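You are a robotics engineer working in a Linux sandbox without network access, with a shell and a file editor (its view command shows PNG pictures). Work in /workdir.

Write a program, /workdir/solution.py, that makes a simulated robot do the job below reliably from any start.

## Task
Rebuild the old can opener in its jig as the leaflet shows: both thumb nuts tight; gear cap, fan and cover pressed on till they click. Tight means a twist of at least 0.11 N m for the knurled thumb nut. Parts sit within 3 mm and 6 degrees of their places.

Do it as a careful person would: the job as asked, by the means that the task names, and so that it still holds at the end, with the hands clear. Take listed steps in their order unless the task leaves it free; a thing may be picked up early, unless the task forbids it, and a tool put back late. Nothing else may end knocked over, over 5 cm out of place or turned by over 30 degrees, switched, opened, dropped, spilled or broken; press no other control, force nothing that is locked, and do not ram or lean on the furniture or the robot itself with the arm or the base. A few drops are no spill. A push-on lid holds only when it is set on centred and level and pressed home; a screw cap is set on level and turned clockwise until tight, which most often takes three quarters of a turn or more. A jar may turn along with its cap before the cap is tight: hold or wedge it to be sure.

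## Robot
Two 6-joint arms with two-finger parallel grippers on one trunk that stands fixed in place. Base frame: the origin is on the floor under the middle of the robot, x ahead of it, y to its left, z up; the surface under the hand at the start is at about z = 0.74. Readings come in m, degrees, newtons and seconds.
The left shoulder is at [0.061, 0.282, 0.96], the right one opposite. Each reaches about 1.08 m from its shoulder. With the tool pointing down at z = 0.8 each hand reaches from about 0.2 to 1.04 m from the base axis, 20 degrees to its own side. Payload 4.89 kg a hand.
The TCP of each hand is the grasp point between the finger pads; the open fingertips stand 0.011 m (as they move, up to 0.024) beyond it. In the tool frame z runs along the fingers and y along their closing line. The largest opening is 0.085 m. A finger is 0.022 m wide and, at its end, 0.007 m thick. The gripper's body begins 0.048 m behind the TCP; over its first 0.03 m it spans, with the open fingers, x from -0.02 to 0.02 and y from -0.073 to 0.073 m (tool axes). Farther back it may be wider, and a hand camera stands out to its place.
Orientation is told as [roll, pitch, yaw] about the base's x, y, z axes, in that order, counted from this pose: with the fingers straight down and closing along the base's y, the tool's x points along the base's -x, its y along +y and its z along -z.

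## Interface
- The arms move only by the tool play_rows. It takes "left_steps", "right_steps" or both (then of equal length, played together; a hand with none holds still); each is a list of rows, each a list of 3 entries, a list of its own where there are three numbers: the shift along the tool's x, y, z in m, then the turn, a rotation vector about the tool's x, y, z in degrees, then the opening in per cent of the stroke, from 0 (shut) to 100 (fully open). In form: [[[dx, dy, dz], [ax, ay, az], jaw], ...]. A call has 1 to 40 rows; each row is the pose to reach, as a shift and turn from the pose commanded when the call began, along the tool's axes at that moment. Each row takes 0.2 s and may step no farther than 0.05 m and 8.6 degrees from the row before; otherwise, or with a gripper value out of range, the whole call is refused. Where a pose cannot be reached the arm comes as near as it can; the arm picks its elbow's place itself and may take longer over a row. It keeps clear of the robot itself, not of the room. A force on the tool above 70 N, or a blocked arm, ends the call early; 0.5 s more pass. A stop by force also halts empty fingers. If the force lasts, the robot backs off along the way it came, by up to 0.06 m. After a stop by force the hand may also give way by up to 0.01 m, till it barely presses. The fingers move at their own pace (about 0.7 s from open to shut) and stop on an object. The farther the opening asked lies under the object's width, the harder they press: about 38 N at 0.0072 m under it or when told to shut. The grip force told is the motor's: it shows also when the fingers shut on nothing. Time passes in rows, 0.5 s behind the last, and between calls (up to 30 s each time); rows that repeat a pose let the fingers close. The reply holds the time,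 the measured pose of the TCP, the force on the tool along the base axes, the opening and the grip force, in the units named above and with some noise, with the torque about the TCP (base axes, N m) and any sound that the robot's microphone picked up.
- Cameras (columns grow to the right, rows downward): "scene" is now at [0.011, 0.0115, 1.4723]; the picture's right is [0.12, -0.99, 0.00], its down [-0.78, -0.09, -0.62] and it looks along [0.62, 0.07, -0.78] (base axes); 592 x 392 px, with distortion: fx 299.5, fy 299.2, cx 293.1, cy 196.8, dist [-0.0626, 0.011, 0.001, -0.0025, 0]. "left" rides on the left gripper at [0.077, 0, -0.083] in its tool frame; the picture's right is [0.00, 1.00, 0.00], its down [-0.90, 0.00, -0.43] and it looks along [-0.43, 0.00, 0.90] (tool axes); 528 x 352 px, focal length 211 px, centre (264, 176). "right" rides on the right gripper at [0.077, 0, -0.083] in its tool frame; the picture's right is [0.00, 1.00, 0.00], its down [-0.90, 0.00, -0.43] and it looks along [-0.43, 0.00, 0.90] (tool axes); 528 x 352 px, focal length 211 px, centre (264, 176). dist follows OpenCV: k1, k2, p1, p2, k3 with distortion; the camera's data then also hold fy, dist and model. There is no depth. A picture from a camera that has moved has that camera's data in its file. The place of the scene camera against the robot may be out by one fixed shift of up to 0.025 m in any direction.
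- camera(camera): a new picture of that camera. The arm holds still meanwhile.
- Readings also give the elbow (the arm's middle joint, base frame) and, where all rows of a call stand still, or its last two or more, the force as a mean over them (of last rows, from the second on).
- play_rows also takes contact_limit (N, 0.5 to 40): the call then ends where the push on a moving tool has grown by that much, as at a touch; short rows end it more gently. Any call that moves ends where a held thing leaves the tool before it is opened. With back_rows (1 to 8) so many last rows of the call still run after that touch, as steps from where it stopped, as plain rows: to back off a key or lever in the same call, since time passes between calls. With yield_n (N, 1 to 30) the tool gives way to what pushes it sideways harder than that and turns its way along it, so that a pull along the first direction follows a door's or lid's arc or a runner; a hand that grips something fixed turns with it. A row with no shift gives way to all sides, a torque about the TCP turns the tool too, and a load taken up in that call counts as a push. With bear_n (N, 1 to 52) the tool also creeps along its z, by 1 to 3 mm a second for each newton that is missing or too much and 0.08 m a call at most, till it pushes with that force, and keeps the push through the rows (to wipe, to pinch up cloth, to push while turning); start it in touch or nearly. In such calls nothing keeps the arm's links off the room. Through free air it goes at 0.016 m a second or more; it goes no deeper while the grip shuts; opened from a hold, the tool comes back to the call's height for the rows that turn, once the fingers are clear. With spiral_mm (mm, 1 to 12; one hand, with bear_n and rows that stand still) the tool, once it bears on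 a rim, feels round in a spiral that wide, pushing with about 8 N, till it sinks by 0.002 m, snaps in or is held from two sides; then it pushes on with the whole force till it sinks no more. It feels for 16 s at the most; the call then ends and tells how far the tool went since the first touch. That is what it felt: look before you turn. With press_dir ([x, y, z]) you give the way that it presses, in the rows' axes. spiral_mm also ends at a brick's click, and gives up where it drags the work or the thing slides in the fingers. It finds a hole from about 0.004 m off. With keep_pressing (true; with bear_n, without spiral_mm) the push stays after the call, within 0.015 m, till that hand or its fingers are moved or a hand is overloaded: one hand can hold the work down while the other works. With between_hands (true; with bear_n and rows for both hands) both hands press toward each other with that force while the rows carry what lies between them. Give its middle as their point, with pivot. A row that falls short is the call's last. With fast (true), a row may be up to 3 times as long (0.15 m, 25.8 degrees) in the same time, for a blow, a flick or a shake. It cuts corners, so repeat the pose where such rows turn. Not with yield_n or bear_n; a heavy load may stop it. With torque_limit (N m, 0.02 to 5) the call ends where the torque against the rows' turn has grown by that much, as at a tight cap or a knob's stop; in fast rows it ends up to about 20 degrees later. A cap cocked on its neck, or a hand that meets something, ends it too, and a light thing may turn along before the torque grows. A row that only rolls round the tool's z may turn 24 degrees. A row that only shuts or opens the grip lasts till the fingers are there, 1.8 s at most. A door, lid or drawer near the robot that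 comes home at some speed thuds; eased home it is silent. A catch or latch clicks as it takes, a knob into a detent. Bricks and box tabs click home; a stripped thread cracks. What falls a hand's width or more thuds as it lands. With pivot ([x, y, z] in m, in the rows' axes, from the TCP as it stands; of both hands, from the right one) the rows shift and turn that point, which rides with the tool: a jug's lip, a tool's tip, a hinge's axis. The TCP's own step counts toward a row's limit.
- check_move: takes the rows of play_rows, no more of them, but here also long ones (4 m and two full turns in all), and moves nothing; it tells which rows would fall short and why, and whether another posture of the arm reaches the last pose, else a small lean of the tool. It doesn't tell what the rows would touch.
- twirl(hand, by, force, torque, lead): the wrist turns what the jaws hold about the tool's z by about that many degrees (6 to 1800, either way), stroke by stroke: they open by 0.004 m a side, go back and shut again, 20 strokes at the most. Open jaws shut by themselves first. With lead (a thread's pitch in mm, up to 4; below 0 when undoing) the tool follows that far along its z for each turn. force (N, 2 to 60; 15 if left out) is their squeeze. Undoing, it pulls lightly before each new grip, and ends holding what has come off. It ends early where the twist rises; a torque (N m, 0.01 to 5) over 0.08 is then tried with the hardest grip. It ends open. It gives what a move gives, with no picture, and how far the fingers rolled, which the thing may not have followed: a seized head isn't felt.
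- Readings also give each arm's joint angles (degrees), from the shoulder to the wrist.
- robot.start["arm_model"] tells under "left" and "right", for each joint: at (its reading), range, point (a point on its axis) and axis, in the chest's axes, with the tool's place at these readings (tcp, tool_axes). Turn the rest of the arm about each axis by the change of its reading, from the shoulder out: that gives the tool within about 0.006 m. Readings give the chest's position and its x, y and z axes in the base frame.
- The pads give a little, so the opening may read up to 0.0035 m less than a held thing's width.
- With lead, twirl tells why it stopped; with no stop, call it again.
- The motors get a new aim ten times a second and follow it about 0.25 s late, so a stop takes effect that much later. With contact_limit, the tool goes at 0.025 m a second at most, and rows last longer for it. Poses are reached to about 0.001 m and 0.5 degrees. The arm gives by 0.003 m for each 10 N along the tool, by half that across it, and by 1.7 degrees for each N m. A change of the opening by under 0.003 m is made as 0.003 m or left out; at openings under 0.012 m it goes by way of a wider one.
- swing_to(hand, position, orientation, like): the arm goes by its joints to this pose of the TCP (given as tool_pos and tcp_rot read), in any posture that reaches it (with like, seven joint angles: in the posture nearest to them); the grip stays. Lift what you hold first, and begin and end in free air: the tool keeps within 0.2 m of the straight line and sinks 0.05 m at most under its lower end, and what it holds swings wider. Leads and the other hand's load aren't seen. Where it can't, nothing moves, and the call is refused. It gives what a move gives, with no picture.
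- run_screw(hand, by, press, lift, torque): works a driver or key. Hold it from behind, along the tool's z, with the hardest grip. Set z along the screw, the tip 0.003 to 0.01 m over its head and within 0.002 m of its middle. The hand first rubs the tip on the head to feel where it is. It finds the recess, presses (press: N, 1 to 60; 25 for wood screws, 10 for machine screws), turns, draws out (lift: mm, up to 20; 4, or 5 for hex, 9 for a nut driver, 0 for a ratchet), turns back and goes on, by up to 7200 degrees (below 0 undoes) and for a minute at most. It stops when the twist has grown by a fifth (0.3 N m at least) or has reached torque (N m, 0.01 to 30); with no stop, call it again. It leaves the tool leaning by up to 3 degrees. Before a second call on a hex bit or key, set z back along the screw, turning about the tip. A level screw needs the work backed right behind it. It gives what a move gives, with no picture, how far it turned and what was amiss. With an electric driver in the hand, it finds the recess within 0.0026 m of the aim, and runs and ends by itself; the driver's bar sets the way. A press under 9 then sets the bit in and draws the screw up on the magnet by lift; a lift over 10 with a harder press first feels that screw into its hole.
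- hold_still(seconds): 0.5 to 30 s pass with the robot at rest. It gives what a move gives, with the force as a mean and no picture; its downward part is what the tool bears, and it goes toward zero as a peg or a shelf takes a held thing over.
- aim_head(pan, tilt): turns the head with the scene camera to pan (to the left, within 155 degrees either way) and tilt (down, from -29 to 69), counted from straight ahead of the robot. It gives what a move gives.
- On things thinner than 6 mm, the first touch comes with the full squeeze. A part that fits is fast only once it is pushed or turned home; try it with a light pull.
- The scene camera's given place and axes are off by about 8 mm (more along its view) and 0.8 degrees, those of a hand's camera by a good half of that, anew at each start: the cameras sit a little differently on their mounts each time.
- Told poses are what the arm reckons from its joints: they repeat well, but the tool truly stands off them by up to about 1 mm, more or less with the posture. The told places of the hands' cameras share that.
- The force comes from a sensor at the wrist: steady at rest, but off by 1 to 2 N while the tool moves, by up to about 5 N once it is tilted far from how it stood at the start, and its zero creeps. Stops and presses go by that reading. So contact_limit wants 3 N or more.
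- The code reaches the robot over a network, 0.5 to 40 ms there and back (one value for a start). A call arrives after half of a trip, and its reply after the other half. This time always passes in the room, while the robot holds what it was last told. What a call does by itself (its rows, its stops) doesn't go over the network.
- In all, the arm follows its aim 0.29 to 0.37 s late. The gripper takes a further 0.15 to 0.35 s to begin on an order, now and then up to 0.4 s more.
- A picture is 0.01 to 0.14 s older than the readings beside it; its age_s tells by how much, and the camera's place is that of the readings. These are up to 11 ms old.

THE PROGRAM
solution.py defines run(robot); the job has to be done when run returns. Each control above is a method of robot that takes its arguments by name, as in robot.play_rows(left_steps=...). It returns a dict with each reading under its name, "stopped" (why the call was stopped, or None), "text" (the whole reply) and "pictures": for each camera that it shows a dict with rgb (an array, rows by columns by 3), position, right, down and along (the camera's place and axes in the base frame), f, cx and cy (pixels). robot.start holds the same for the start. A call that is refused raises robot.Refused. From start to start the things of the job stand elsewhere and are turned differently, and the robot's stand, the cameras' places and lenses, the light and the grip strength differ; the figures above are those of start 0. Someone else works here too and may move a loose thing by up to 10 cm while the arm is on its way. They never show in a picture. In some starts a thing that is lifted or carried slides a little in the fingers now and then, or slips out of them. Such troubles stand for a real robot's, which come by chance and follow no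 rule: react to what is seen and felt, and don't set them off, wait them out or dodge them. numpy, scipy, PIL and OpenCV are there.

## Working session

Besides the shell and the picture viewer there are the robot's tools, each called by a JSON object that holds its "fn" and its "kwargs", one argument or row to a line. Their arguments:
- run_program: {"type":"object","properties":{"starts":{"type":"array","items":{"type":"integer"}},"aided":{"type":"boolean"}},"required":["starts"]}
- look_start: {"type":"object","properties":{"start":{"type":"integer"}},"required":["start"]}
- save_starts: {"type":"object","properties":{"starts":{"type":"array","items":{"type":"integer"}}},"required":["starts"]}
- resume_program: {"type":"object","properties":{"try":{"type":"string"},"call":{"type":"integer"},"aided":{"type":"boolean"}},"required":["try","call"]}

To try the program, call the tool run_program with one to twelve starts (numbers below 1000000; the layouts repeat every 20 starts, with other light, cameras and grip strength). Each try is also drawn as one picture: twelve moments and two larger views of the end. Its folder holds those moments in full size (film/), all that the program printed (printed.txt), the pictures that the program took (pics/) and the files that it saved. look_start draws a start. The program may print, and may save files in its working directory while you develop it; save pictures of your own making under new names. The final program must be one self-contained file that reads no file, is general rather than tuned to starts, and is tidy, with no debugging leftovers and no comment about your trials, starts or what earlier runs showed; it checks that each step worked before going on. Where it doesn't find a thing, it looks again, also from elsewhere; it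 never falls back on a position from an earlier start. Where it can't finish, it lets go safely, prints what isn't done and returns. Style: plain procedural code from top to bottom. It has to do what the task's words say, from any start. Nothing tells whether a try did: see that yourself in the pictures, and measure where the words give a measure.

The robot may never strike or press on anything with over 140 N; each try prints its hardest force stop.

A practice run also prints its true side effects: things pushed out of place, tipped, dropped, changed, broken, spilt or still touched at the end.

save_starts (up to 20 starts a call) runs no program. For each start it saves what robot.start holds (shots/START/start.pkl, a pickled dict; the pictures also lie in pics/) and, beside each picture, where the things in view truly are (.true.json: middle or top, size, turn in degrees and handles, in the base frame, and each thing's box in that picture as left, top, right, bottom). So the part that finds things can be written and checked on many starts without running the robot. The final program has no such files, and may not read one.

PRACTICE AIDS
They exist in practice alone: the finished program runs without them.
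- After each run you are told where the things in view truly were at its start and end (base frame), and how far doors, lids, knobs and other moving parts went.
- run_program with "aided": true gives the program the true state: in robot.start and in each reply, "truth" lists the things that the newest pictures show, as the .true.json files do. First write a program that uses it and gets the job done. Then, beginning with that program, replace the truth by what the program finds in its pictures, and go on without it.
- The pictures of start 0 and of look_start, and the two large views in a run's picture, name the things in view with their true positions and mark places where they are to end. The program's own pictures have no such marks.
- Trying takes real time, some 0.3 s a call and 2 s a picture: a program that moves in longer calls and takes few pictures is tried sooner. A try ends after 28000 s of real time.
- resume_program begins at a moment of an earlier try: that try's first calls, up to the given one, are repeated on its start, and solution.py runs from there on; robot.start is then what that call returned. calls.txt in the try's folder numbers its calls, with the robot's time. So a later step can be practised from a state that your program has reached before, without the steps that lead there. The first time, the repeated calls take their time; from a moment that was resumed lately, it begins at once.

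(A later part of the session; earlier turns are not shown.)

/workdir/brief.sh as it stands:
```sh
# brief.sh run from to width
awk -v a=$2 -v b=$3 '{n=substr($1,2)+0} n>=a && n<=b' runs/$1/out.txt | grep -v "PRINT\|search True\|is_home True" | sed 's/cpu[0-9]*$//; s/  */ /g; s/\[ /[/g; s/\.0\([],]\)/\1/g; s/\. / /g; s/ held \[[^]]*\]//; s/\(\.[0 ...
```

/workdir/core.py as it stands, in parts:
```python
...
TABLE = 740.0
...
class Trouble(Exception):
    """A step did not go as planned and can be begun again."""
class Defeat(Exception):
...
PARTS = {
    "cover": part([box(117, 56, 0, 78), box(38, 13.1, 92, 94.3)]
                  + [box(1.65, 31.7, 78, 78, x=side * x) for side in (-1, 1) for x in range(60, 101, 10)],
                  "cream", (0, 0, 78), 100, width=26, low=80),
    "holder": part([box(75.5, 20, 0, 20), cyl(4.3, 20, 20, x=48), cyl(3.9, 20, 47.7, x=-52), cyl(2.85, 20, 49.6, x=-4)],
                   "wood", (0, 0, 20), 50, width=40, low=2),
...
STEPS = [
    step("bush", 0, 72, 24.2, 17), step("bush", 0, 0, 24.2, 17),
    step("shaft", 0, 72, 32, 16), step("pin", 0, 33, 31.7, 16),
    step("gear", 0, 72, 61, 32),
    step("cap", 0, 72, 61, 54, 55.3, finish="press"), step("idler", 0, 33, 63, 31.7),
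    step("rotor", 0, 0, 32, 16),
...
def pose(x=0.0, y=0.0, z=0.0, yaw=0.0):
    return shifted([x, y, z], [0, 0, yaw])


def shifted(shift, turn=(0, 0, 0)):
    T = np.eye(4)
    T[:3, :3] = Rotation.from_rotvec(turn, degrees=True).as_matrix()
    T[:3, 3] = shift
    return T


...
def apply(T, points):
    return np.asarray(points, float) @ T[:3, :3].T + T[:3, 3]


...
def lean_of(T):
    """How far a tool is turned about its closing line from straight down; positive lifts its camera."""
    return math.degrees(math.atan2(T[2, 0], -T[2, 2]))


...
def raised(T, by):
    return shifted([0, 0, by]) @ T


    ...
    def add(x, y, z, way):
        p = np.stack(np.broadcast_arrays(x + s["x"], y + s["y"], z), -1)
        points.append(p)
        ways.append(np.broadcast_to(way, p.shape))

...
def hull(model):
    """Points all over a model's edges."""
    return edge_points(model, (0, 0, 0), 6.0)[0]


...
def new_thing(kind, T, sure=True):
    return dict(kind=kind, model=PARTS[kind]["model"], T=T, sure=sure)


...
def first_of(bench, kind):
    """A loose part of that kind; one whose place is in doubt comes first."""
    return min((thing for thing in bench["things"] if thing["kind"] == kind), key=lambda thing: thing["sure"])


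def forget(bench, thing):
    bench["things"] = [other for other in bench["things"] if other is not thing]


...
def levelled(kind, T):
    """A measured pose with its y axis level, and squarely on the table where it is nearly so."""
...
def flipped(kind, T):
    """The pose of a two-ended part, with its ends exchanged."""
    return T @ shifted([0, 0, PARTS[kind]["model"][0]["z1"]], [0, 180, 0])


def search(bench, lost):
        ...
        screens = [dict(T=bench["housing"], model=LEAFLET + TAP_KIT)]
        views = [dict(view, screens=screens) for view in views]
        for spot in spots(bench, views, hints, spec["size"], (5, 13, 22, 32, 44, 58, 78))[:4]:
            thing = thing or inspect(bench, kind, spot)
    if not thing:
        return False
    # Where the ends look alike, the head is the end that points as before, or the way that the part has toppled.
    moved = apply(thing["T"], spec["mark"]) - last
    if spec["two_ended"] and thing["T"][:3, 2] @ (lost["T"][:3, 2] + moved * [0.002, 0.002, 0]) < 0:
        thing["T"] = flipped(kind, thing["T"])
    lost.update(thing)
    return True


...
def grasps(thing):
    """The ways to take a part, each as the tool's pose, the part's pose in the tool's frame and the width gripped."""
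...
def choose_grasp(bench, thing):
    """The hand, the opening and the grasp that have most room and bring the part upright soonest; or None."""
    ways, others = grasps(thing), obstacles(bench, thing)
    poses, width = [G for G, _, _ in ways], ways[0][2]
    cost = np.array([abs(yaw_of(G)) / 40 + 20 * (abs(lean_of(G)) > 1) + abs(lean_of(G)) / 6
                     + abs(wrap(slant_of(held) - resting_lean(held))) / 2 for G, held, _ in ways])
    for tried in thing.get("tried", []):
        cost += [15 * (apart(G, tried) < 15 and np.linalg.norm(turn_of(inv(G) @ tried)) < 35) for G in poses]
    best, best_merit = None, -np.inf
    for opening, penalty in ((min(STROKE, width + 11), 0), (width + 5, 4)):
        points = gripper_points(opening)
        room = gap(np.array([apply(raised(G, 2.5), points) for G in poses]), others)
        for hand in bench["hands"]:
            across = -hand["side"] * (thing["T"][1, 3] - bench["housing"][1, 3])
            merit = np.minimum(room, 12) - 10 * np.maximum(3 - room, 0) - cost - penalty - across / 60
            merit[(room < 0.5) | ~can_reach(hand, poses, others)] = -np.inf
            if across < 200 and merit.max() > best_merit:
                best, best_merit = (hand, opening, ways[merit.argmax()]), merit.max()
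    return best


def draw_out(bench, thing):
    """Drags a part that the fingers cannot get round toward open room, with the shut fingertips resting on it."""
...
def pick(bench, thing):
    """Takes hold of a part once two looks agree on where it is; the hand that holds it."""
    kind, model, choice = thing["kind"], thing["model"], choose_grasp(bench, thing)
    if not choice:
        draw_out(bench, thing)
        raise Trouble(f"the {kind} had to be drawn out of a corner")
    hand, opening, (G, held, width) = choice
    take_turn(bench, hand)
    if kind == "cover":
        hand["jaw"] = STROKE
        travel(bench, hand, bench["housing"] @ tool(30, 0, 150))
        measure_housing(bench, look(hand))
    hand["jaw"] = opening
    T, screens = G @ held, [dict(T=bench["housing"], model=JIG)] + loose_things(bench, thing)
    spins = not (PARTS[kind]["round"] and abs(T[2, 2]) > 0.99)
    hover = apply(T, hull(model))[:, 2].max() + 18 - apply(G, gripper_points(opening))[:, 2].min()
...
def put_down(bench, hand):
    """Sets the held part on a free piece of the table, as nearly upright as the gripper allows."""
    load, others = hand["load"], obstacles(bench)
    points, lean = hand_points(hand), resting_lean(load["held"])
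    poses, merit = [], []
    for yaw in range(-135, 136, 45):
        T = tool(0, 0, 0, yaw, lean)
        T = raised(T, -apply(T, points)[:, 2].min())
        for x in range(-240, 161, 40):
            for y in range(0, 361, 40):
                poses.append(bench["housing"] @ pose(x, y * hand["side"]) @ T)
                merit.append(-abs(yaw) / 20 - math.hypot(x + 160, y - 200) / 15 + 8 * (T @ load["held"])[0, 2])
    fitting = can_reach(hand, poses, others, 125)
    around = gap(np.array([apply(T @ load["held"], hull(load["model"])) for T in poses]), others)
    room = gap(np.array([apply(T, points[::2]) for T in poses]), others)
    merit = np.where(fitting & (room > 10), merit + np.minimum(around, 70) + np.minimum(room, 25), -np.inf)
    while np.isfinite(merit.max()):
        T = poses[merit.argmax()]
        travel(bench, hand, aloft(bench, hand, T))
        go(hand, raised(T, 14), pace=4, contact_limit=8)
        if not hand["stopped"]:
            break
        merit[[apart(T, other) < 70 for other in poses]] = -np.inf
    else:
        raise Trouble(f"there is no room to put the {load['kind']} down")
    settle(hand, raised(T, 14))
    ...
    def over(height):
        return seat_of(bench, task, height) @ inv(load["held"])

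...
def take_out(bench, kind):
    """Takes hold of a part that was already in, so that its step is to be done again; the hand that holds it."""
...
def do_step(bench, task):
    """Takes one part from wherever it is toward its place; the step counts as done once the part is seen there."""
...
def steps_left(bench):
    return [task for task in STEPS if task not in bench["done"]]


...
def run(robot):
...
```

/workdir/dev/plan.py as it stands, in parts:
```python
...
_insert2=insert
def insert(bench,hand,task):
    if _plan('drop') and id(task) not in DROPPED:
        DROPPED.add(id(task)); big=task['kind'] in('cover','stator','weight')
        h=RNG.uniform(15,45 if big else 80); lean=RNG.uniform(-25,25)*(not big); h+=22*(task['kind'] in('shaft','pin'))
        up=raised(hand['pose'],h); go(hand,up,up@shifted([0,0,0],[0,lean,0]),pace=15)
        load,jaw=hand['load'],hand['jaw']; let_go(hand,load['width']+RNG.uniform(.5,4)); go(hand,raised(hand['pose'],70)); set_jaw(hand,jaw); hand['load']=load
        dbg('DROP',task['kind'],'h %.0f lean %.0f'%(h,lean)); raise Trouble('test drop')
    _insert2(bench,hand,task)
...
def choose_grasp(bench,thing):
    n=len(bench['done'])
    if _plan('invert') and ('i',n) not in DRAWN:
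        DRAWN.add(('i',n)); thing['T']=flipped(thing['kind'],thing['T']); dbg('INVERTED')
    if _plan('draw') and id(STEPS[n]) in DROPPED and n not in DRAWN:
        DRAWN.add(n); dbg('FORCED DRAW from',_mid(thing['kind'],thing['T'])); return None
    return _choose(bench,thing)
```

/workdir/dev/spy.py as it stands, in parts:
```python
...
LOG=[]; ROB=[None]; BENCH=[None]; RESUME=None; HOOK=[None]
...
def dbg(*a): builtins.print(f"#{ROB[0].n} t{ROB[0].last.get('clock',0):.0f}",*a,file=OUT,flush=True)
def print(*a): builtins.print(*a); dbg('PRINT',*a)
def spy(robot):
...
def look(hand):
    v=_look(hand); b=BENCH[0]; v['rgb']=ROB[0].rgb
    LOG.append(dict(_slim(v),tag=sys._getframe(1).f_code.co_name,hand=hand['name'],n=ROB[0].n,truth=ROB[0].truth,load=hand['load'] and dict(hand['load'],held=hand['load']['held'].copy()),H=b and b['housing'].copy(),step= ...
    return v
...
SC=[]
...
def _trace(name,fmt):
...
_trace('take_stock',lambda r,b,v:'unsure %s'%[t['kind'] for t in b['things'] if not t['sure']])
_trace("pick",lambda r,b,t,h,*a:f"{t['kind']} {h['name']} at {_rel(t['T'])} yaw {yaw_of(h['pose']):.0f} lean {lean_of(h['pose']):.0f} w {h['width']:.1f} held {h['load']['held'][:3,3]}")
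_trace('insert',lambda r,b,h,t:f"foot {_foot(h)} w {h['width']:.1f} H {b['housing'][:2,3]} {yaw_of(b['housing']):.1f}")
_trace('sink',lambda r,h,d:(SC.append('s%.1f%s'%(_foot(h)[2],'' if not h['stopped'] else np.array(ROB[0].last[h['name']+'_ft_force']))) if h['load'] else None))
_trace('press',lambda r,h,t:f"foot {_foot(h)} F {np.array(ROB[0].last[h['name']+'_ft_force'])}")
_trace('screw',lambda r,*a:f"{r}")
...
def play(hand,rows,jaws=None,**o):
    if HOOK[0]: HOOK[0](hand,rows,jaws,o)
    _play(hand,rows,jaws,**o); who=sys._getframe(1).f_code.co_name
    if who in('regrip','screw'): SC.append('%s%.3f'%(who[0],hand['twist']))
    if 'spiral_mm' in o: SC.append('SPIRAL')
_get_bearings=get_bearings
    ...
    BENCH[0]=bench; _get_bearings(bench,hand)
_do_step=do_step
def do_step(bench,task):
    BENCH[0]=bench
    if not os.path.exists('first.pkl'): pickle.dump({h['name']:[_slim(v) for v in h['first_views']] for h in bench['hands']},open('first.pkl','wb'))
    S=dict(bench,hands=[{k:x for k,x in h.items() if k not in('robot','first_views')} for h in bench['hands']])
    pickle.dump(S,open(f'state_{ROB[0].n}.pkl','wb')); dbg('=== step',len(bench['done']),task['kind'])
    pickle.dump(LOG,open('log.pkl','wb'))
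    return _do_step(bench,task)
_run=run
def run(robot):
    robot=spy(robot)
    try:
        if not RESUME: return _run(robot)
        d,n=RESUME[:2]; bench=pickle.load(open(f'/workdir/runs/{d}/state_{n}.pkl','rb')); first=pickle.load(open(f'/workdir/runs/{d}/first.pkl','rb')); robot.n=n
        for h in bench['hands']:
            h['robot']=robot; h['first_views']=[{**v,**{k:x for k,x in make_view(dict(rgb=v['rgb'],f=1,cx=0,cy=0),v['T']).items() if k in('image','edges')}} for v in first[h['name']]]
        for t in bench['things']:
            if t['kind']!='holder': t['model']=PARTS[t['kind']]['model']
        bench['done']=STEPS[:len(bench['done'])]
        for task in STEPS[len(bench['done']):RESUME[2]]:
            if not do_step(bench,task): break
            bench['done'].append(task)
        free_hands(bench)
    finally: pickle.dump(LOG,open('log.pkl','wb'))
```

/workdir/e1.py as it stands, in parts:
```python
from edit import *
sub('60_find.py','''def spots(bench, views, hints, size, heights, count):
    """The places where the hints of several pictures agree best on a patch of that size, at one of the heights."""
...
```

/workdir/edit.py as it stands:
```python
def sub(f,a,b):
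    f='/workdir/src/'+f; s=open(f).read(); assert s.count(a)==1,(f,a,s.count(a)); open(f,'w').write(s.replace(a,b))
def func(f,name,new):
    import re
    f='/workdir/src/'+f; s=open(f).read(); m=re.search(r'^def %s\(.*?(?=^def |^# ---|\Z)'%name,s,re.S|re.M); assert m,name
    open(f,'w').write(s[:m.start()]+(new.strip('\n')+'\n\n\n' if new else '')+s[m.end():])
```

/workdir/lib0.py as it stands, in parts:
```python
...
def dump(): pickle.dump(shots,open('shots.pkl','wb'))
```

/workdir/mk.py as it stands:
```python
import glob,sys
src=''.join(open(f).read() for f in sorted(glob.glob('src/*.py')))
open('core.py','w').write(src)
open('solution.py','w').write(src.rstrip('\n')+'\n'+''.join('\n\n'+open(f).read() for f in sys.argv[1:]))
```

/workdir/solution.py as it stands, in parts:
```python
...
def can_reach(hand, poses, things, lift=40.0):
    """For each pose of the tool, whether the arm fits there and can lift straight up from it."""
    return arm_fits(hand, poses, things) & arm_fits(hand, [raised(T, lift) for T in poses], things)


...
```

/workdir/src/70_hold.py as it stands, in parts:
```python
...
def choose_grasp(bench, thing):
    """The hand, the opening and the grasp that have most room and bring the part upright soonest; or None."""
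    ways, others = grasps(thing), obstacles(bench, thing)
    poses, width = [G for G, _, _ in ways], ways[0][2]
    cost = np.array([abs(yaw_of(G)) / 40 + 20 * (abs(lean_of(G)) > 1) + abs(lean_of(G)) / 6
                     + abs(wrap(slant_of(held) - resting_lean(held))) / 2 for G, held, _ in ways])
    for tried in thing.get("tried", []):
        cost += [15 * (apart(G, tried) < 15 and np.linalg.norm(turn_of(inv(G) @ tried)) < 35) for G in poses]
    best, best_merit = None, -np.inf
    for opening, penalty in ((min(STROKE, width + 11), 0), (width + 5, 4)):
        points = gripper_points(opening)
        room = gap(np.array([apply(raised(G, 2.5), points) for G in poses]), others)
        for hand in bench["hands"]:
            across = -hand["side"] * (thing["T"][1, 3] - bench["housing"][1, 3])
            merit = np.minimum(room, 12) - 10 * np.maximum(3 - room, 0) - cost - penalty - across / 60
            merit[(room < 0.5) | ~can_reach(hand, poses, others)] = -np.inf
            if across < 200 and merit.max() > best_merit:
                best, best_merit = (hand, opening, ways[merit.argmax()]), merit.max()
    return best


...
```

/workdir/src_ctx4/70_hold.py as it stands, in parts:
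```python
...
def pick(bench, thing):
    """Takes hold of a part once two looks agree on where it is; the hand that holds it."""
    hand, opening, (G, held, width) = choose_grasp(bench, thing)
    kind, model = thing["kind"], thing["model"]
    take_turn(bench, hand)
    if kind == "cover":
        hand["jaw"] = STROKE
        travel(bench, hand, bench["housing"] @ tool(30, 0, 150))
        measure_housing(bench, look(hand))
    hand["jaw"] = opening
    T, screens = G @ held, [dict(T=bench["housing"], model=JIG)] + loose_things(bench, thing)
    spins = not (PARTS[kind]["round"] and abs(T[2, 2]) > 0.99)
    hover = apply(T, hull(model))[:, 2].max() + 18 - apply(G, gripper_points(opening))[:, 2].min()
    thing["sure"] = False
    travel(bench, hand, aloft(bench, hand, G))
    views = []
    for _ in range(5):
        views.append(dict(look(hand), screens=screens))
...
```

```bash
cd /workdir && python3 - <<'EOF'
s=open('dev/spy.py').read()
s=s.replace('_trace("pick",lambda r,b,t,h,*a:','_trace("pick",lambda h,b,t:')
s=s.replace("_trace('press',lambda r,h,t:f\"foot","_trace('press',lambda r,h,t:f\"{r} foot")
s=s.replace("""        bench['done']=STEPS[:len(bench['done'])]
        for task in STEPS[len(bench['done']):RESUME[2]]:
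            if not do_step(bench,task): break
            bench['done'].append(task)
""","""        bench.setdefault('searched',set())
        for _ in range(60):
            if len(bench['done'])>=RESUME[2]: break
            try: do_step(bench,steps_left(bench)[0])
            except Trouble as e: print(e)
""")
s=s.replace("""    pickle.dump(S,open(f'state_{ROB[0].n}.pkl','wb')); dbg('=== step',len(bench['done']),task['kind'])
    pickle.dump(LOG,open('log.pkl','wb'))
""","""    if LAST[0] is not task: pickle.dump(S,open(f'state_{ROB[0].n}.pkl','wb')); dbg('=== step',STEPS.index(task),task['kind'])
    LAST[0]=task
""").replace("_do_step=do_step\n","_do_step=do_step; LAST=[None]\n")
s=s.replace("step=b and len(b['done'])))","step=b and len(b['done']),done=b and list(b['done'])))")
open('dev/spy.py','w').write(s)
s=open('dev/plan.py').read()
s=s.replace("""        DRAWN.add(('i',n)); thing['T']=flipped(thing['kind'],thing['T']); dbg('INVERTED')
""","""        DRAWN.add(('i',n)); INV.append(1)
""")
s=s.replace("""def insert(bench,hand,task):
""","""INV=[]
def insert(bench,hand,task):
    if INV:
        INV.clear(); hand['load']['held']=flipped(task['kind'],hand['load']['held']); dbg('INVERTED'); raise Trouble('test inversion')
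""")
open('dev/plan.py','w').write(s)
EOF
cat > dev/cfg.py <<'EOF'
PLAN={7:dict(invert=[12]),9:dict(invert=[2])}
EOF
python3 mk.py dev/spy.py dev/plan.py dev/cfg.py && python3 -m py_compile solution.py && python3 -m pyflakes core.py 2>&1 | head
```

```text
python3.13: No module named pyflakes
```

{"fn": "run_program", "kwargs": {
  "starts": [7,9,10,11],
  "aided": true
}}

```text
start 7: the program ran to its end; ended at 1402 s after 613 calls; force stops 0; side effects: none; picture: runs/023_start7/film.png
truly, at the start (base frame, m): bronze bush middle [0.84, 0.172, 0.747], turned -118.0 degrees; bronze bush middle [0.663, 0.171, 0.747], turned 38.0 degrees; thick drive shaft middle [0.766, 0.319, 0.766], turned -93.0 degrees; thin idler pin middle [0.764, 0.272, 0.767], turned -93.0 degrees; large drive gear middle [0.915, 0.092, 0.749], turned -95.0 degrees; red idler gear middle [0.681, 0.423, 0.753], turned 46.0 degrees; motor rotor middle [0.845, -0.009, 0.785], turned 88.0 degrees; brass spacer middle [0.536, -0.248, 0.75], turned -24.0 degrees; brass spacer middle [0.593, 0.008, 0.75], turned -113.0 degrees; motor stator middle [0.631, -0.164, 0.755], turned 82.0 degrees; bearing bridge middle [0.784, -0.29, 0.744], turned -145.0 degrees; micro switch block middle [0.898, -0.084, 0.751], turned -116.0 degrees; iron foot weight middle [0.592, 0.101, 0.756], turned 55.0 degrees; gear retaining cap middle [0.633, 0.027, 0.745], turned 31.0 degrees; knurled thumb nut middle [0.796, -0.215, 0.745], turned 15.0 degrees; knurled thumb nut middle [0.903, -0.349, 0.745], turned -161.0 degrees
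truly, at the end (base frame, m): can opener cover middle [0.761, 0.0, 0.818], turned 90.0 degrees; knurled bonnet nut middle [0.7, -0.495, 0.748], turned -90.0 degrees; shaft holder middle [0.764, 0.268, 0.75], turned -93.0 degrees; blue cartridge middle [0.7, -0.565, 0.774], turned -90.0 degrees; knurled bonnet nut middle [0.77, -0.495, 0.748], turned -90.0 degrees; red cartridge middle [0.7, -0.62, 0.774], turned -90.0 degrees
Trying again, as test inversion.
Trying again, as the nut does not take hold of the thread this way up.
Trying again, as the fingers met something beside the nut.
The can opener is rebuilt.

start 9: the program ran to its end; ended at 864 s after 388 calls; force stops 0; side effects: none; picture: runs/023_start9/film.png
truly, at the start (base frame, m): bronze bush middle [0.53, 0.192, 0.747], turned -70.0 degrees; bronze bush middle [0.544, 0.146, 0.747], turned 94.0 degrees; thick drive shaft middle [0.666, 0.407, 0.766], turned -99.0 degrees; thin idler pin middle [0.658, 0.36, 0.767], turned -99.0 degrees; large drive gear middle [0.672, 0.519, 0.749], turned -123.0 degrees; red idler gear middle [0.772, 0.276, 0.753], turned -2.0 degrees; motor rotor middle [0.584, 0.362, 0.782], turned -171.0 degrees; brass spacer middle [0.561, -0.247, 0.75], turned -35.0 degrees; motor stator middle [0.664, -0.112, 0.755], turned -111.0 degrees; bearing bridge middle [0.809, -0.183, 0.744], turned 160.0 degrees; micro switch block middle [0.455, 0.015, 0.751], turned -168.0 degrees; iron foot weight middle [0.81, 0.131, 0.756], turned 169.0 degrees; gear retaining cap middle [0.591, 0.428, 0.745], turned 57.0 degrees; knurled thumb nut middle [0.633, -0.219, 0.745], turned -76.0 degrees; knurled thumb nut middle [0.489, -0.274, 0.745], turned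 -4.0 degrees; blue cooling fan middle [0.781, -0.29, 0.746], turned -178.0 degrees
truly, at the end (base frame, m): bronze bush middle [0.66, 0.172, 0.764], turned -50.0 degrees; bronze bush middle [0.66, 0.1, 0.764], turned 94.0 degrees; thick drive shaft middle [0.494, 0.3, 0.744], turned 90.0 degrees; large drive gear middle [0.672, 0.519, 0.749], turned -123.0 degrees; red idler gear middle [0.772, 0.276, 0.753], turned -2.0 degrees; motor rotor middle [0.584, 0.362, 0.782], turned -171.0 degrees; brass spacer middle [0.561, -0.247, 0.75], turned -35.0 degrees; motor stator middle [0.664, -0.112, 0.755], turned -111.0 degrees; bearing bridge middle [0.809, -0.183, 0.744], turned 160.0 degrees; micro switch block middle [0.455, 0.015, 0.751], turned -168.0 degrees; iron foot weight middle [0.81, 0.131, 0.756], turned 169.0 degrees; gear retaining cap middle [0.591, 0.428, 0.745], turned 57.0 degrees; knurled thumb nut middle [0.633, -0.219, 0.745], turned -76.0 degrees; knurled thumb nut middle [0.489, -0.274, 0.745], turned -4.0 degrees; blue cooling fan middle [0.781, -0.29, 0.746], turned -178.0 degrees; can opener cover middle [0.924, 0.374, 0.787], turned 73.0 degrees
Trying again, as test inversion.
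Stopping, as the shaft cannot be brought home.
Not done: shaft, pin, gear, cap, idler, rotor, spacer, spacer, stator, bridge, nut, nut, fan, switch, weight, cover.

start 10: the program ran to its end; ended at 1418 s after 648 calls; force stops 0; side effects: none; picture: runs/023_start10/film.png
truly, at the start (base frame, m): bronze bush middle [0.517, -0.046, 0.747], turned 25.0 degrees; bronze bush middle [0.78, 0.162, 0.747], turned -100.0 degrees; thick drive shaft middle [0.6, 0.315, 0.766], turned -53.0 degrees; large drive gear middle [0.515, 0.122, 0.749], turned -24.0 degrees; red idler gear middle [0.713, 0.404, 0.753], turned 8.0 degrees; motor rotor middle [0.484, 0.305, 0.782], turned -55.0 degrees; brass spacer middle [0.446, 0.003, 0.75], turned -140.0 degrees; brass spacer middle [0.765, -0.147, 0.75], turned -1.0 degrees; motor stator middle [0.648, -0.263, 0.755], turned -21.0 degrees; bearing bridge middle [0.741, -0.292, 0.744], turned 147.0 degrees; micro switch block middle [0.829, -0.174, 0.751], turned 173.0 degrees; iron foot weight middle [0.799, -0.026, 0.756], turned -179.0 degrees; gear retaining cap middle [0.731, 0.326, 0.745], turned 90.0 degrees; knurled thumb nut middle [0.515, -0.453, 0.745], turned -60.0 degrees; knurled thumb nut middle [0.73, -0.186, 0.745], turned 159.0 degrees; blue cooling fan middle [0.795, 0.096, 0.746], turned 8.0 degrees
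truly, at the end (base frame, m): can opener cover middle [0.661, -0.001, 0.818], turned 90.0 degrees; shaft holder middle [0.631, 0.274, 0.75], turned -53.0 degrees; knurled bonnet nut middle [0.6, -0.495, 0.748], turned -90.0 degrees; blue cartridge middle [0.6, -0.565, 0.774], turned -90.0 degrees; knurled bonnet nut middle [0.67, -0.495, 0.748], turned -90.0 degrees; domed spout nut middle [0.75, -0.46, 0.753], turned -90.0 degrees; red cartridge middle [0.6, -0.62, 0.774], turned -90.0 degrees; cartridge holder middle [0.6, -0.62, 0.746], turned -90.0 degrees; acrylic knob middle [0.745, -0.53, 0.756], turned -90.0 degrees; rubber valve seat middle [0.68, -0.615, 0.746], turned -90.0 degrees; spray diverter middle [0.6, -0.675, 0.761], turned -90.0 degrees
Trying again, as the bush slipped out of the fingers.
Trying again, as the cap slipped out of the fingers.
Trying again, as the nut slipped out of the fingers.
Trying again, as the nut had to be drawn out of a corner.
Trying again, as the nut had to be drawn out of a corner.
Trying again, as the nut had to be drawn out of a corner.
Trying again, as the fingers met something beside the nut.
Trying again, as the nut slipped out of the fingers.
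Trying again, as the fan is not where it was.
The can opener is rebuilt.

start 11: the program ran to its end; ended at 859 s after 384 calls; force stops 0; side effects: none; picture: runs/023_start11/film.png
truly, at the start (base frame, m): bronze bush middle [0.675, 0.261, 0.747], turned -25.0 degrees; bronze bush middle [0.433, 0.088, 0.747], turned -5.0 degrees; thick drive shaft middle [0.592, 0.347, 0.766], turned -103.0 degrees; thin idler pin middle [0.581, 0.301, 0.767], turned -103.0 degrees; large drive gear middle [0.395, 0.233, 0.749], turned 164.0 degrees; red idler gear middle [0.609, 0.469, 0.753], turned -15.0 degrees; motor rotor middle [0.669, 0.314, 0.782], turned 161.0 degrees; brass spacer middle [0.749, -0.021, 0.75], turned 161.0 degrees; brass spacer middle [0.706, -0.082, 0.75], turned -38.0 degrees; motor stator middle [0.427, -0.022, 0.755], turned 67.0 degrees; bearing bridge middle [0.489, -0.369, 0.744], turned -175.0 degrees; micro switch block middle [0.777, -0.134, 0.751], turned 17.0 degrees; iron foot weight middle [0.765, 0.082, 0.756], turned 138.0 degrees; gear retaining cap middle [0.473, 0.132, 0.745], turned 109.0 degrees; knurled thumb nut middle [0.624, -0.236, 0.745], turned -176.0 degrees; knurled thumb nut middle [0.66, -0.278, 0.745], turned -49.0 degrees
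truly, at the end (base frame, m): can opener cover middle [0.61, 0.049, 0.818], turned -90.0 degrees; shaft holder middle [0.581, 0.297, 0.75], turned -103.0 degrees; knurled bonnet nut middle [0.55, -0.445, 0.748], turned -90.0 degrees; knurled bonnet nut middle [0.62, -0.445, 0.748], turned -90.0 degrees; blue cartridge middle [0.55, -0.515, 0.774], turned -90.0 degrees; domed spout nut middle [0.7, -0.41, 0.753], turned -90.0 degrees; red cartridge middle [0.55, -0.57, 0.774], turned -90.0 degrees; acrylic knob middle [0.695, -0.48, 0.756], turned -90.0 degrees; cartridge holder middle [0.55, -0.57, 0.746], turned -90.0 degrees; rubber valve seat middle [0.63, -0.565, 0.746], turned -90.0 degrees; spray diverter middle [0.55, -0.625, 0.761], turned -90.0 degrees; can opener shell middle [0.61, 0.056, 0.794], turned -90.0 degrees; acrylic knob middle [0.777, -0.48, 0.756], turned -90.0 degrees
The can opener is rebuilt.
```

```bash
cd /workdir; sh brief.sh 023_start9 80 240 200 | grep -v "HEARD\|=== step" | sed 's/, (\[[^)]*)\]/]/' | head -32; echo; awk '/=== step 12/{f=1} /=== step 14/{f=0} f' runs/023_start10/out.txt | grep -v "PRINT\|search True" | sed 's/the force on the tool changed by as much as was asked.*/TOUCH/; s/  */ /g; s/\([rs]\)\(-\?\)0\.\([0-9][0-9]\)[0-9]/\1\2\3/g; s/cpu.*//; s/\.0\([],]\)/\1/g' | cut -c1-220
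```

```text
#85 t160 pick shaft left at [6 306.4 4 ] yaw 1 lean -0 w 8.0 p0.7 p0.6 
#85 t160 INVERTED
#91 t179 put_down [-161.8 200.0 43.2] up -1.0 s43.2[0.2 0.2 -0.1] 
#98 t194 inspect shaft spot [-162 200 18.] -> [-162 200 22.] tilt 0 TRUE [([-162, 200, 22], 0)] 
#104 t207 pick shaft left at [-161.8 200.1 43.7 ] yaw 2 lean -35 w 8.0 p0.7 p0.6 
#110 t228 put_down [-165.0 205.2 16.3] up 0.0 s16.4[2 0.7 -0.6] 
#117 t247 inspect shaft spot [-147 188 16.] -> [-149 190 4.] tilt 90 TRUE [([-149, 189, 4], 90)] 
#123 t259 pick shaft left at [-164.6 204.1 3.9 ] yaw -44 lean 0 w 7.7 p0.7 p0.7 
#129 t277 put_down [-188.2 199.5 4.1 ] up -0.0 s4.1[0.4 0.3 0.7] 
#136 t292 inspect shaft spot [-163 200 4.] -> [-167 200 4.] tilt 90 TRUE [([-167, 200, 4], 90)] 
#142 t303 pick shaft left at [-188.2 199.3 3.9 ] yaw -0 lean 0 w 8.0 p0.7 p0.7 
#148 t321 put_down [-187.3 199.6 3.9 ] up -0.0 s3.9[0.5 0.4 0.2] 
#155 t336 inspect shaft spot [-162 200 4.] -> [-166 200 4.] tilt 90 TRUE [([-166, 200, 4], 90)] 
#161 t347 pick shaft left at [-187.6 199.5 3.9 ] yaw -0 lean 0 w 8.0 p0.7 p0.7 
#170 t368 put_down [-187.7 200.1 4.0] up -0.0 s4.0[0.2 0.2 0.7] 
#177 t383 inspect shaft spot [-163 200 4.] -> [-166 200 4.] tilt 90 TRUE [([-167, 200, 4], 90)] 
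#183 t394 pick shaft left at [-188.2 199.6 3.9 ] yaw -0 lean 0 w 7.7 p0.7 p0.7 
#191 t415 put_down [-187.7 199.9 3.6] up -0.0 s3.7[0.4 -0.2 0.5] 
#198 t430 inspect shaft spot [-163 200 4.] -> [-166 200 4.] tilt 90 TRUE [([-166, 200, 4], 90)] 
#204 t441 pick shaft left at [-187.7 199.8 3.9 ] yaw -0 lean -0 w 8.0 p0.7 p0.7 
#211 t460 put_down [-187.4 199.7 4.2 ] up -0.0 s4.2[0.4 0.4 0.2] 
#218 t475 inspect shaft spot [-162 200 4.] -> [-166 200 4.] tilt 90 TRUE [([-166, 200, 4], 90)] 
#224 t486 pick shaft left at [-187.4 199.6 3.9 ] yaw -0 lean 0 w 8.0 p0.7 p0.7 
#230 t504 put_down [-187.9 200.1 3.9 ] up 0.0 s3.9[-0.2 0.5 0.2] 
#237 t519 inspect shaft spot [-163 200 4.] -> [-166 200 4.] tilt 90 TRUE [([-167, 200, 4], 90)] 

#276 t550 === step 12 nut
#282 t562 pick nut right at [ 69.65 -185.89 0. ] yaw -0 lean 0 w 17.6 held [-0.33 0. 27.2 ] p0.83 p0.79 
#283 t565 STOP play stopped in row 14 (right hand): the held thing left the tool; the commanded pose is now the measured one
#283 t565 insert TROUBLE the nut slipped out of the fingers 
#289 t578 inspect nut spot [ 42. -61. 8.] -> None TRUE [([-145, -452, 5], 0), ([151, -181, 9], 90)] 
#311 t612 inspect nut spot [ 150. -180. 13.] -> [ 151. -181. 9.] tilt 90 TRUE [([-145, -452, 5], 0), ([151, -181, 9], 90)] 
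#315 t632 draw_out nut to [ 152. -216. 9.] F [ 0.2 0.5 -0.5] [-1.5 1.8 1.2] 
#315 t632 pick TROUBLE the nut had to be drawn out of a corner 
#322 t651 inspect nut spot [ 150. -219. 9.] -> None TRUE [([-145, -452, 5], 0), ([151, -181, 9], 90)] 
#344 t682 inspect nut spot [ 150. -180. 13.] -> [ 152. -182. 9.] tilt 90 TRUE [([-145, -452, 5], 0), ([151, -181, 9], 90)] 
#348 t701 draw_out nut to [ 152. -217. 9.] F [ 0.2 0. -0.7] [-1.7 1.9 1.4] 
#348 t701 pick TROUBLE the nut had to be drawn out of a corner 
#355 t720 inspect nut spot [ 151. -219. 9.] -> None TRUE [([-145, -452, 5], 0), ([151, -181, 9], 90)] 
#377 t751 inspect nut spot [ 150. -180. 13.] -> [ 152. -181. 9.] tilt 90 TRUE [([-145, -452, 5], 0), ([151, -181, 9], 90)] 
#381 t770 draw_out nut to [ 152. -216. 9.] F [-0.2 0.8 -0.3] [-1.8 1.6 1.4] 
#381 t770 pick TROUBLE the nut had to be drawn out of a corner 
#388 t790 inspect nut spot [ 151. -219. 9.] -> [ 148. -197. 5.] tilt 0 TRUE [([-145, -452, 5], 0), ([147, -197, 5], 0)] 
#394 t800 pick nut right at [ 147.62 -196.84 10. ] yaw 37 lean -35 w 17.9 held [ 3.59 0. 17.48] p0.80 p0.76 
#400 t823 put_down [-148.21 -188.67 15.88] up 0.00 s15.9[2.4 1.1 0.2] 
#407 t839 inspect nut spot [-143. -183. 16.] -> [-147. -183. 9.] tilt 90 TRUE [([-145, -452, 5], 0), ([-148, -182, 9], 90)] 
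#413 t849 pick TROUBLE the fingers met something beside the nut p0.73 p0.60
#420 t866 inspect nut spot [-145. -181. 9.] -> [-147. -183. 9.] tilt 90 TRUE [([-145, -452, 5], 0), ([-148, -182, 9], 90)] 
#426 t875 pick nut right at [-150.95 -186.52 8.7 ] yaw 43 lean 0 w 17.9 held [ 4.91 0. 20.91] p0.53 p0.74 
#429 t885 STOP play stopped in row 16 (right hand): the held thing left the tool; the commanded pose is now the measured one
#429 t885 put_down TROUBLE the nut slipped out of the fingers 
#436 t901 inspect nut spot [-159. -201. 8.] -> None TRUE [([-145, -452, 5], 0), ([-122, -197, 5], 0)] 
#458 t932 inspect nut spot [-120. -195. 13.] -> [-121. -198. 5.] tilt 0 TRUE [([-145, -452, 5], 0), ([-122, -197, 5], 0)] 
#464 t943 pick nut right at [-121.34 -198.01 0. ] yaw 5 lean -0 w 17.1 held [ 0.25 -0. 27.5 ] p0.84 p0.79 
#468 t952 insert foot [30.02 0.03 86.83] w 17.1 H [661.32 -1.06] -0.0 m0.78 s86.8[-0.8 -0.2 0.3] 
#497 t1064 screw True m0.77 r02 r02 r01 r-01 r02 r02 r01 r02 r02 r03 r01 r01 r01 r01 r00 r01 r01 r01 r02 r07 r03 s13 s07 s19 
#500 t1068 is_home True m0.77 i0.70 
#500 t1068 === step 13 nut
#506 t1079 pick nut right at [-145.2 -452.15 0. ] yaw -0 lean 0 w 17.9 held [ 0.13 0. 27.7 ] p0.83 p0.83 
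#510 t1091 insert foot [-30.15 -0.19 86.81] w 17.9 H [661.62 -1.3 ] -0.1 m0.73 s86.8[-0.2 0. 1. ] 
#541 t1203 screw True m0.73 r03 r03 r03 r02 r03 r03 r03 r02 r02 r01 r02 r02 r03 r02 r01 r02 r03 r02 r02 r14 r00 s16 s21 
#544 t1207 is_home True m0.74 i0.75 
```

```bash
cd /workdir && awk '/=== step 12/{f=1} /=== step 13/{f=0} f' runs/023_start7/out.txt | grep -v "PRINT\|search True" | sed 's/the force on the tool changed by as much as was asked.*/TOUCH/; s/  */ /g; s/\([rs]\)\(-\?\)0\.\([0-9][0-9]\)[0-9]/\1\2\3/g; s/cpu.*//; s/\.0\([],]\)/\1/g; s/, (\[[^)]*)\]/]/' | cut -c1-170; grep -h " screw " runs/023*/out.txt | sed 's/\([rs]\)\(-\?\)0\.\([0-9][0-9]\)[0-9]/\1\2\3/g' | awk '{printf "%s %s ",$2,$4; for(i=22;i<=NF;i++) printf "%s ",$i; print ""}'
```

```text
#270 t554 === step 12 nut
#276 t565 pick nut right at [ 36.2 -214.92 0. ] yaw -0 lean 0 w 17.2 held [-0.05 0. 27.9 ] p0.82 p0.80 
#276 t565 INVERTED
#285 t588 put_down [-160.19 -240.32 10.1 ] up -1.00 s10.1[-0.1 -0.8 -0.1] 
#292 t603 inspect nut spot [-160. -240. 2.] -> [-161. -240. 5.] tilt 0 TRUE [([-160, -241, 5], 0)] 
#298 t614 pick nut right at [-160.75 -240.14 10. ] yaw -1 lean -35 w 17.2 held [ 3.64 -0. 17.09] p0.81 p0.77 
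#304 t637 put_down [-148.86 -188.81 16.13] up 0.00 s16.1[ 2.6 -5.1 0.4] 
#311 t652 inspect nut spot [-143. -183. 16.] -> [-145. -185. 9.] tilt 90 TRUE [([-145, -185, 9], 90)] 
#318 t664 pick nut right at [-149.09 -189.06 8.7 ] yaw 48 lean 55 w 17.6 held [-0.06 -0. 27.54] p0.75 p0.62 
#324 t685 put_down [-148.54 -211.17 3.53] up 1.00 s3.5[-0.5 -0.1 0.4] 
#331 t699 inspect nut spot [-149. -211. 12.] -> [-149. -211. 5.] tilt 0 TRUE [([-149, -211, 5], 180)] 
#337 t710 pick nut right at [-148.55 -210.75 0. ] yaw -3 lean 0 w 18.1 held [-0.03 0. 28. ] p0.85 p0.81 
#343 t723 insert foot [29.73 -0.03 82.8 ] w 18.1 H [759.65 0.22] 0.0 m0.82 s82.8 
#343 t723 screw TROUBLE the nut does not take hold of the thread this way up 
#349 t742 put_down [-160.04 -239.61 10.2 ] up -1.00 s10.2[-0.4 -0.4 0.7] 
#356 t757 inspect nut spot [-160. -240. 2.] -> [-161. -240. 5.] tilt 0 TRUE [([-160, -240, 5], 180)] 
#362 t768 pick nut right at [-160.9 -239.88 10. ] yaw 3 lean -35 w 18.1 held [ 4.33 0. 16.8 ] p0.79 p0.77 
#371 t794 put_down [-149.27 -188.48 17.13] up -0.01 s17.1[ 2.9 -4.4 1. ] 
#378 t810 inspect nut spot [-144. -183. 17.] -> [-139. -192. 9.] tilt 90 TRUE [([-138, -192, 9], 90)] 
#384 t820 pick TROUBLE the fingers met something beside the nut p0.76 p0.63
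#391 t836 inspect nut spot [-136. -190. 9.] -> [-139. -192. 9.] tilt 90 TRUE [([-138, -192, 9], 90)] 
#397 t846 pick nut right at [-142.36 -195.39 8.7 ] yaw 42 lean 0 w 18.1 held [ 5.4 0. 20.71] p0.62 p0.77 
#404 t866 put_down [-165. -200.12 8.39] up 0.00 s8.4[-0.2 -0.8 0.7] 
#411 t881 inspect nut spot [-157. -200. 8.] -> [-160. -201. 9.] tilt 90 TRUE [([-160, -201, 9], 90)] 
#417 t893 pick nut right at [-164.71 -200.11 8.7 ] yaw -2 lean 55 w 18.1 held [ 0.68 -0. 26.14] p0.78 p0.65 
#425 t916 put_down [-150. -209.64 4.07] up 1.00 s4.1[-0.7 0.1 0.4] 
#432 t930 inspect nut spot [-150. -210. 12.] -> [-151. -209. 5.] tilt 0 TRUE [([-150, -209, 5], 0)] 
#438 t941 pick nut right at [-150.23 -208.85 0. ] yaw 2 lean -0 w 17.6 held [ 0.14 0. 28.4 ] p0.82 p0.79 
#442 t951 insert foot [30.12 -0.23 86.31] w 17.6 H [759.59 0.53] 0.0 m0.82 s86.3[-0.4 -0.4 0.6] 
#472 t1055 screw True m0.81 r-01 r-01 r-02 r00 r-01 r-01 r-01 r-01 r02 r-01 r-01 r-02 r-02 r00 r-02 r-02 r-01 r02 r-02 r08 r02 s07 s10 s14 s16 
#475 t1060 is_home True m0.82 i0.77 
t1064 True r01 r01 r02 r07 r03 s13 s07 s19 cpu0 
t1203 True r03 r02 r02 r14 r00 s16 s21 cpu0 
t574 True r03 r06 r04 r15 r04 s20 s18 s14 s20 s26 cpu0 
t708 True r05 r05 r04 r04 r06 s19 s26 cpu0 
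t723 TROUBLE 
t1055 True r-01 r02 r-02 r08 r02 s07 s10 s14 s16 cpu0 
t1194 True r-02 r-02 r00 r11 r02 s09 s13 s15 s19 cpu0 
```

```bash
cd /workdir && cat > e2.py <<'EOF'
from edit import *
sub('70_hold.py','''    """The hand, the opening and the grasp that have most room and bring the part upright soonest; or None."""''','''    """The merit, the hand, the opening and the grasp that have most room and bring the part upright soonest."""''')
sub('70_hold.py','''    best, best_merit = None, -np.inf
''','''    best = (-np.inf, None, None, None)
''')
sub('70_hold.py','''            if across < 200 and merit.max() > best_merit:
                best, best_merit = (hand, opening, ways[merit.argmax()]), merit.max()
''','''            if across < 200 and merit.max() > best[0]:
                best = (merit.max(), hand, opening, ways[merit.argmax()])
''')
sub('70_hold.py','''    kind, model, choice = thing["kind"], thing["model"], choose_grasp(bench, thing)
    if not choice:
        draw_out(bench, thing)
        raise Trouble(f"the {kind} had to be drawn out of a corner")
    hand, opening, (G, held, width) = choice
''','''    kind, model = thing["kind"], thing["model"]
    _, hand, opening, grasp = choose_grasp(bench, thing)
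    if not grasp:
        draw_out(bench, thing)
        raise Trouble(f"the {kind} had to be drawn out of a corner")
    G, held, width = grasp
''')
sub('70_hold.py','''                merit.append(-abs(yaw) / 20 - math.hypot(x + 160, y - 200) / 15 + 8 * (T @ load["held"])[0, 2])
''','''                merit.append(-abs(yaw) / 20 - math.hypot(x + 160, y - 200) / 15)
''')
sub('70_hold.py','''    while np.isfinite(merit.max()):
''','''    if (poses[0] @ load["held"])[2, 2] < 0.9:
        order = np.argsort(-merit)
        merit[order[70:]] = -np.inf
        for k in order[:70]:
            merit[k] += max(-99, choose_grasp(bench, new_thing(load["kind"], poses[k] @ load["held"]))[0])
    while np.isfinite(merit.max()):
''')
sub('70_hold.py','''    """Sets the held part on a free piece of the table, as nearly upright as the gripper allows."""''','''    """Sets the held part on a free piece of the table: upright if the gripper allows, else handy for the next grasp."""''')
sub('60_find.py','''@ (lost["T"][:3, 2] + moved * [0.002, 0.002, 0]) < 0:''','''@ (lost["T"][:3, 2].round(1) + moved * [0.002, 0.002, 0]) < -0.001:''')
EOF
python3 e2.py && python3 mk.py && sed -i 's/dbg(.FORCED DRAW from.,_mid(thing\[.kind.\],thing\[.T.\])); return None/dbg("FORCED DRAW from",_mid(thing["kind"],thing["T"])); return (None,)*4/' dev/plan.py && cat > t21.py <<'EOF'
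from dl import *
import core
O={**pickle.load(open('o1','rb')),**pickle.load(open('o2','rb'))}
core.travel=core.settle=core.sink=core.set_jaw=lambda *a:None
def go(h,T,**k): h['pose']=raised(T,-14); h['stopped']=''
core.go=go
rng=np.random.default_rng(0); t0=time.time()
for s in sorted(O)[int(sys.argv[1])::2]:
    out=[]
    for idx in (1,2,7,12):
        b=dict(O[s]); b['hands']=[dict(name=n,side=sd,shoulder=np.array([60,420*sd,960.]),load=None) for n,sd in (('right',-1),('left',1))]
        b['things']=list(b['things']); b['done']=STEPS[:idx]; kind=STEPS[idx]['kind']
        for task in STEPS[:idx]: forget(b,first_of(b,task['kind']))
        th=first_of(b,kind); forget(b,th); h=b['hands'][rng.integers(2)]
        G,held,w=[g for g in grasps(new_thing(kind,pose(0,0,TABLE))) if abs(lean_of(g[0]))<1][0]
        held=held@shifted([0,0,PARTS[kind]['model'][0]['z1'] if kind!='rotor' else 0],[0,180*(kind!='rotor'),0]) if kind!='rotor' else [g for g in grasps(new_thing(kind,shifted([0,0,TABLE+13],[0,90,0]))) if abs(lean_of(g[0]))<1][0][1]
        seq=''
        for k in range(7):
            h.update(load=dict(kind=kind,model=PARTS[kind]['model'],held=held,width=w),jaw=w,width=w)
            put_down(b,h); th=b['things'][-1]; th['T']=levelled(kind,raised(th['T'],TABLE-apply(th['T'],hull(th['model']))[:,2].min()))
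            m,h,op,g=choose_grasp(b,th); forget(b,th)
            if not g: seq+='X'; break
            G,held,w=g; seq+='%d,'%round(lean_of(G))
            if th['T'][2,2]>.99: break
        out.append(kind+':'+seq)
    print(s,*out,flush=True)
print(time.time()-t0)
EOF
(python3 t21.py 0 > oa & python3 t21.py 1 > ob; wait); cat oa ob
```

```text
Still running in the background as job /tmp/bash_jobs.1000/0a364e9a4dd7 (pid 6002).
```

```bash
cd /workdir && cat oa ob; kill -- -$(cat /tmp/bash_jobs.1000/0a364e9a4dd7/pid)
```

```text
0 bush:-35,-35,0, shaft:-35,-35,0, rotor:55,0, nut:-35,-35,0,
2 bush:-35,-35,0, shaft:-35,-35,0, rotor:-35,0, nut:-35,-35,0,
4 bush:-35,-35,0, shaft:-35,-35,0, rotor:55,0, nut:-35,-35,0,
6 bush:-35,-35,0, shaft:-35,-35,0, rotor:55,0, nut:-35,-35,0,
8 bush:-35,-35,0, shaft:-35,-35,0, rotor:55,0, nut:-35,-35,0,
10 bush:-35,-35,0, shaft:-35,-35,0, rotor:-35,0, nut:-35,-35,0,
1 bush:-35,55,0, shaft:-35,-35,0, rotor:-35,0, nut:-35,-35,0,
3 bush:-35,-35,0, shaft:-35,-35,0, rotor:55,0, nut:-35,-35,0,
5 bush:-35,-35,0, shaft:-35,-35,0, rotor:55,0, nut:-35,-35,0,
7 bush:-35,-35,0, shaft:-35,-35,0, rotor:55,0, nut:-35,-35,0,
9 bush:-35,-35,0, shaft:-35,-35,0, rotor:55,0, nut:-35,-35,0,
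11 bush:-35,-35,0, shaft:-35,-35,0, rotor:-35,0, nut:-35,-35,0,
```

```bash
cd /workdir && cat > e2.py <<'EOF'
from edit import *
sub('70_hold.py','''    best = (-np.inf, None, None, None)
''','''    hands = [(hand, can_reach(hand, poses, others)) for hand in bench["hands"]]
    best = (-np.inf, None, None, None)
''')
sub('70_hold.py','''        for hand in bench["hands"]:
            across''','''        for hand, reached in hands:
            across''')
sub('70_hold.py','~can_reach(hand, poses, others)] = -np.inf','~reached] = -np.inf')
sub('70_hold.py','order[70:]','order[50:]')
sub('70_hold.py','order[:70]','order[:50]')
EOF
python3 e2.py && python3 - <<'EOF'
s=open('/workdir/dev/spy.py').read()
s=s.replace("""    if 'spiral_mm' in o""","""    if who=='go' and sys._getframe(2).f_code.co_name in('pick','draw_out','put_down') and 'contact_limit' in o and hand['stopped']: SC.append('TOUCH z%.1f lean%.0f F%s'%(hand['pose'][2,3]-TABLE,lean_of(hand['pose']),np.array(ROB[0].last[hand['name']+'_ft_force'])))
    if 'spiral_mm' in o""")
open('/workdir/dev/spy.py','w').write(s)
EOF
cat > dev/cfg.py <<'EOF'
PLAN={9:dict(invert=[2])}
EOF
python3 mk.py dev/spy.py dev/plan.py dev/cfg.py && python3 -m py_compile solution.py
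```

```text
(no output)
```

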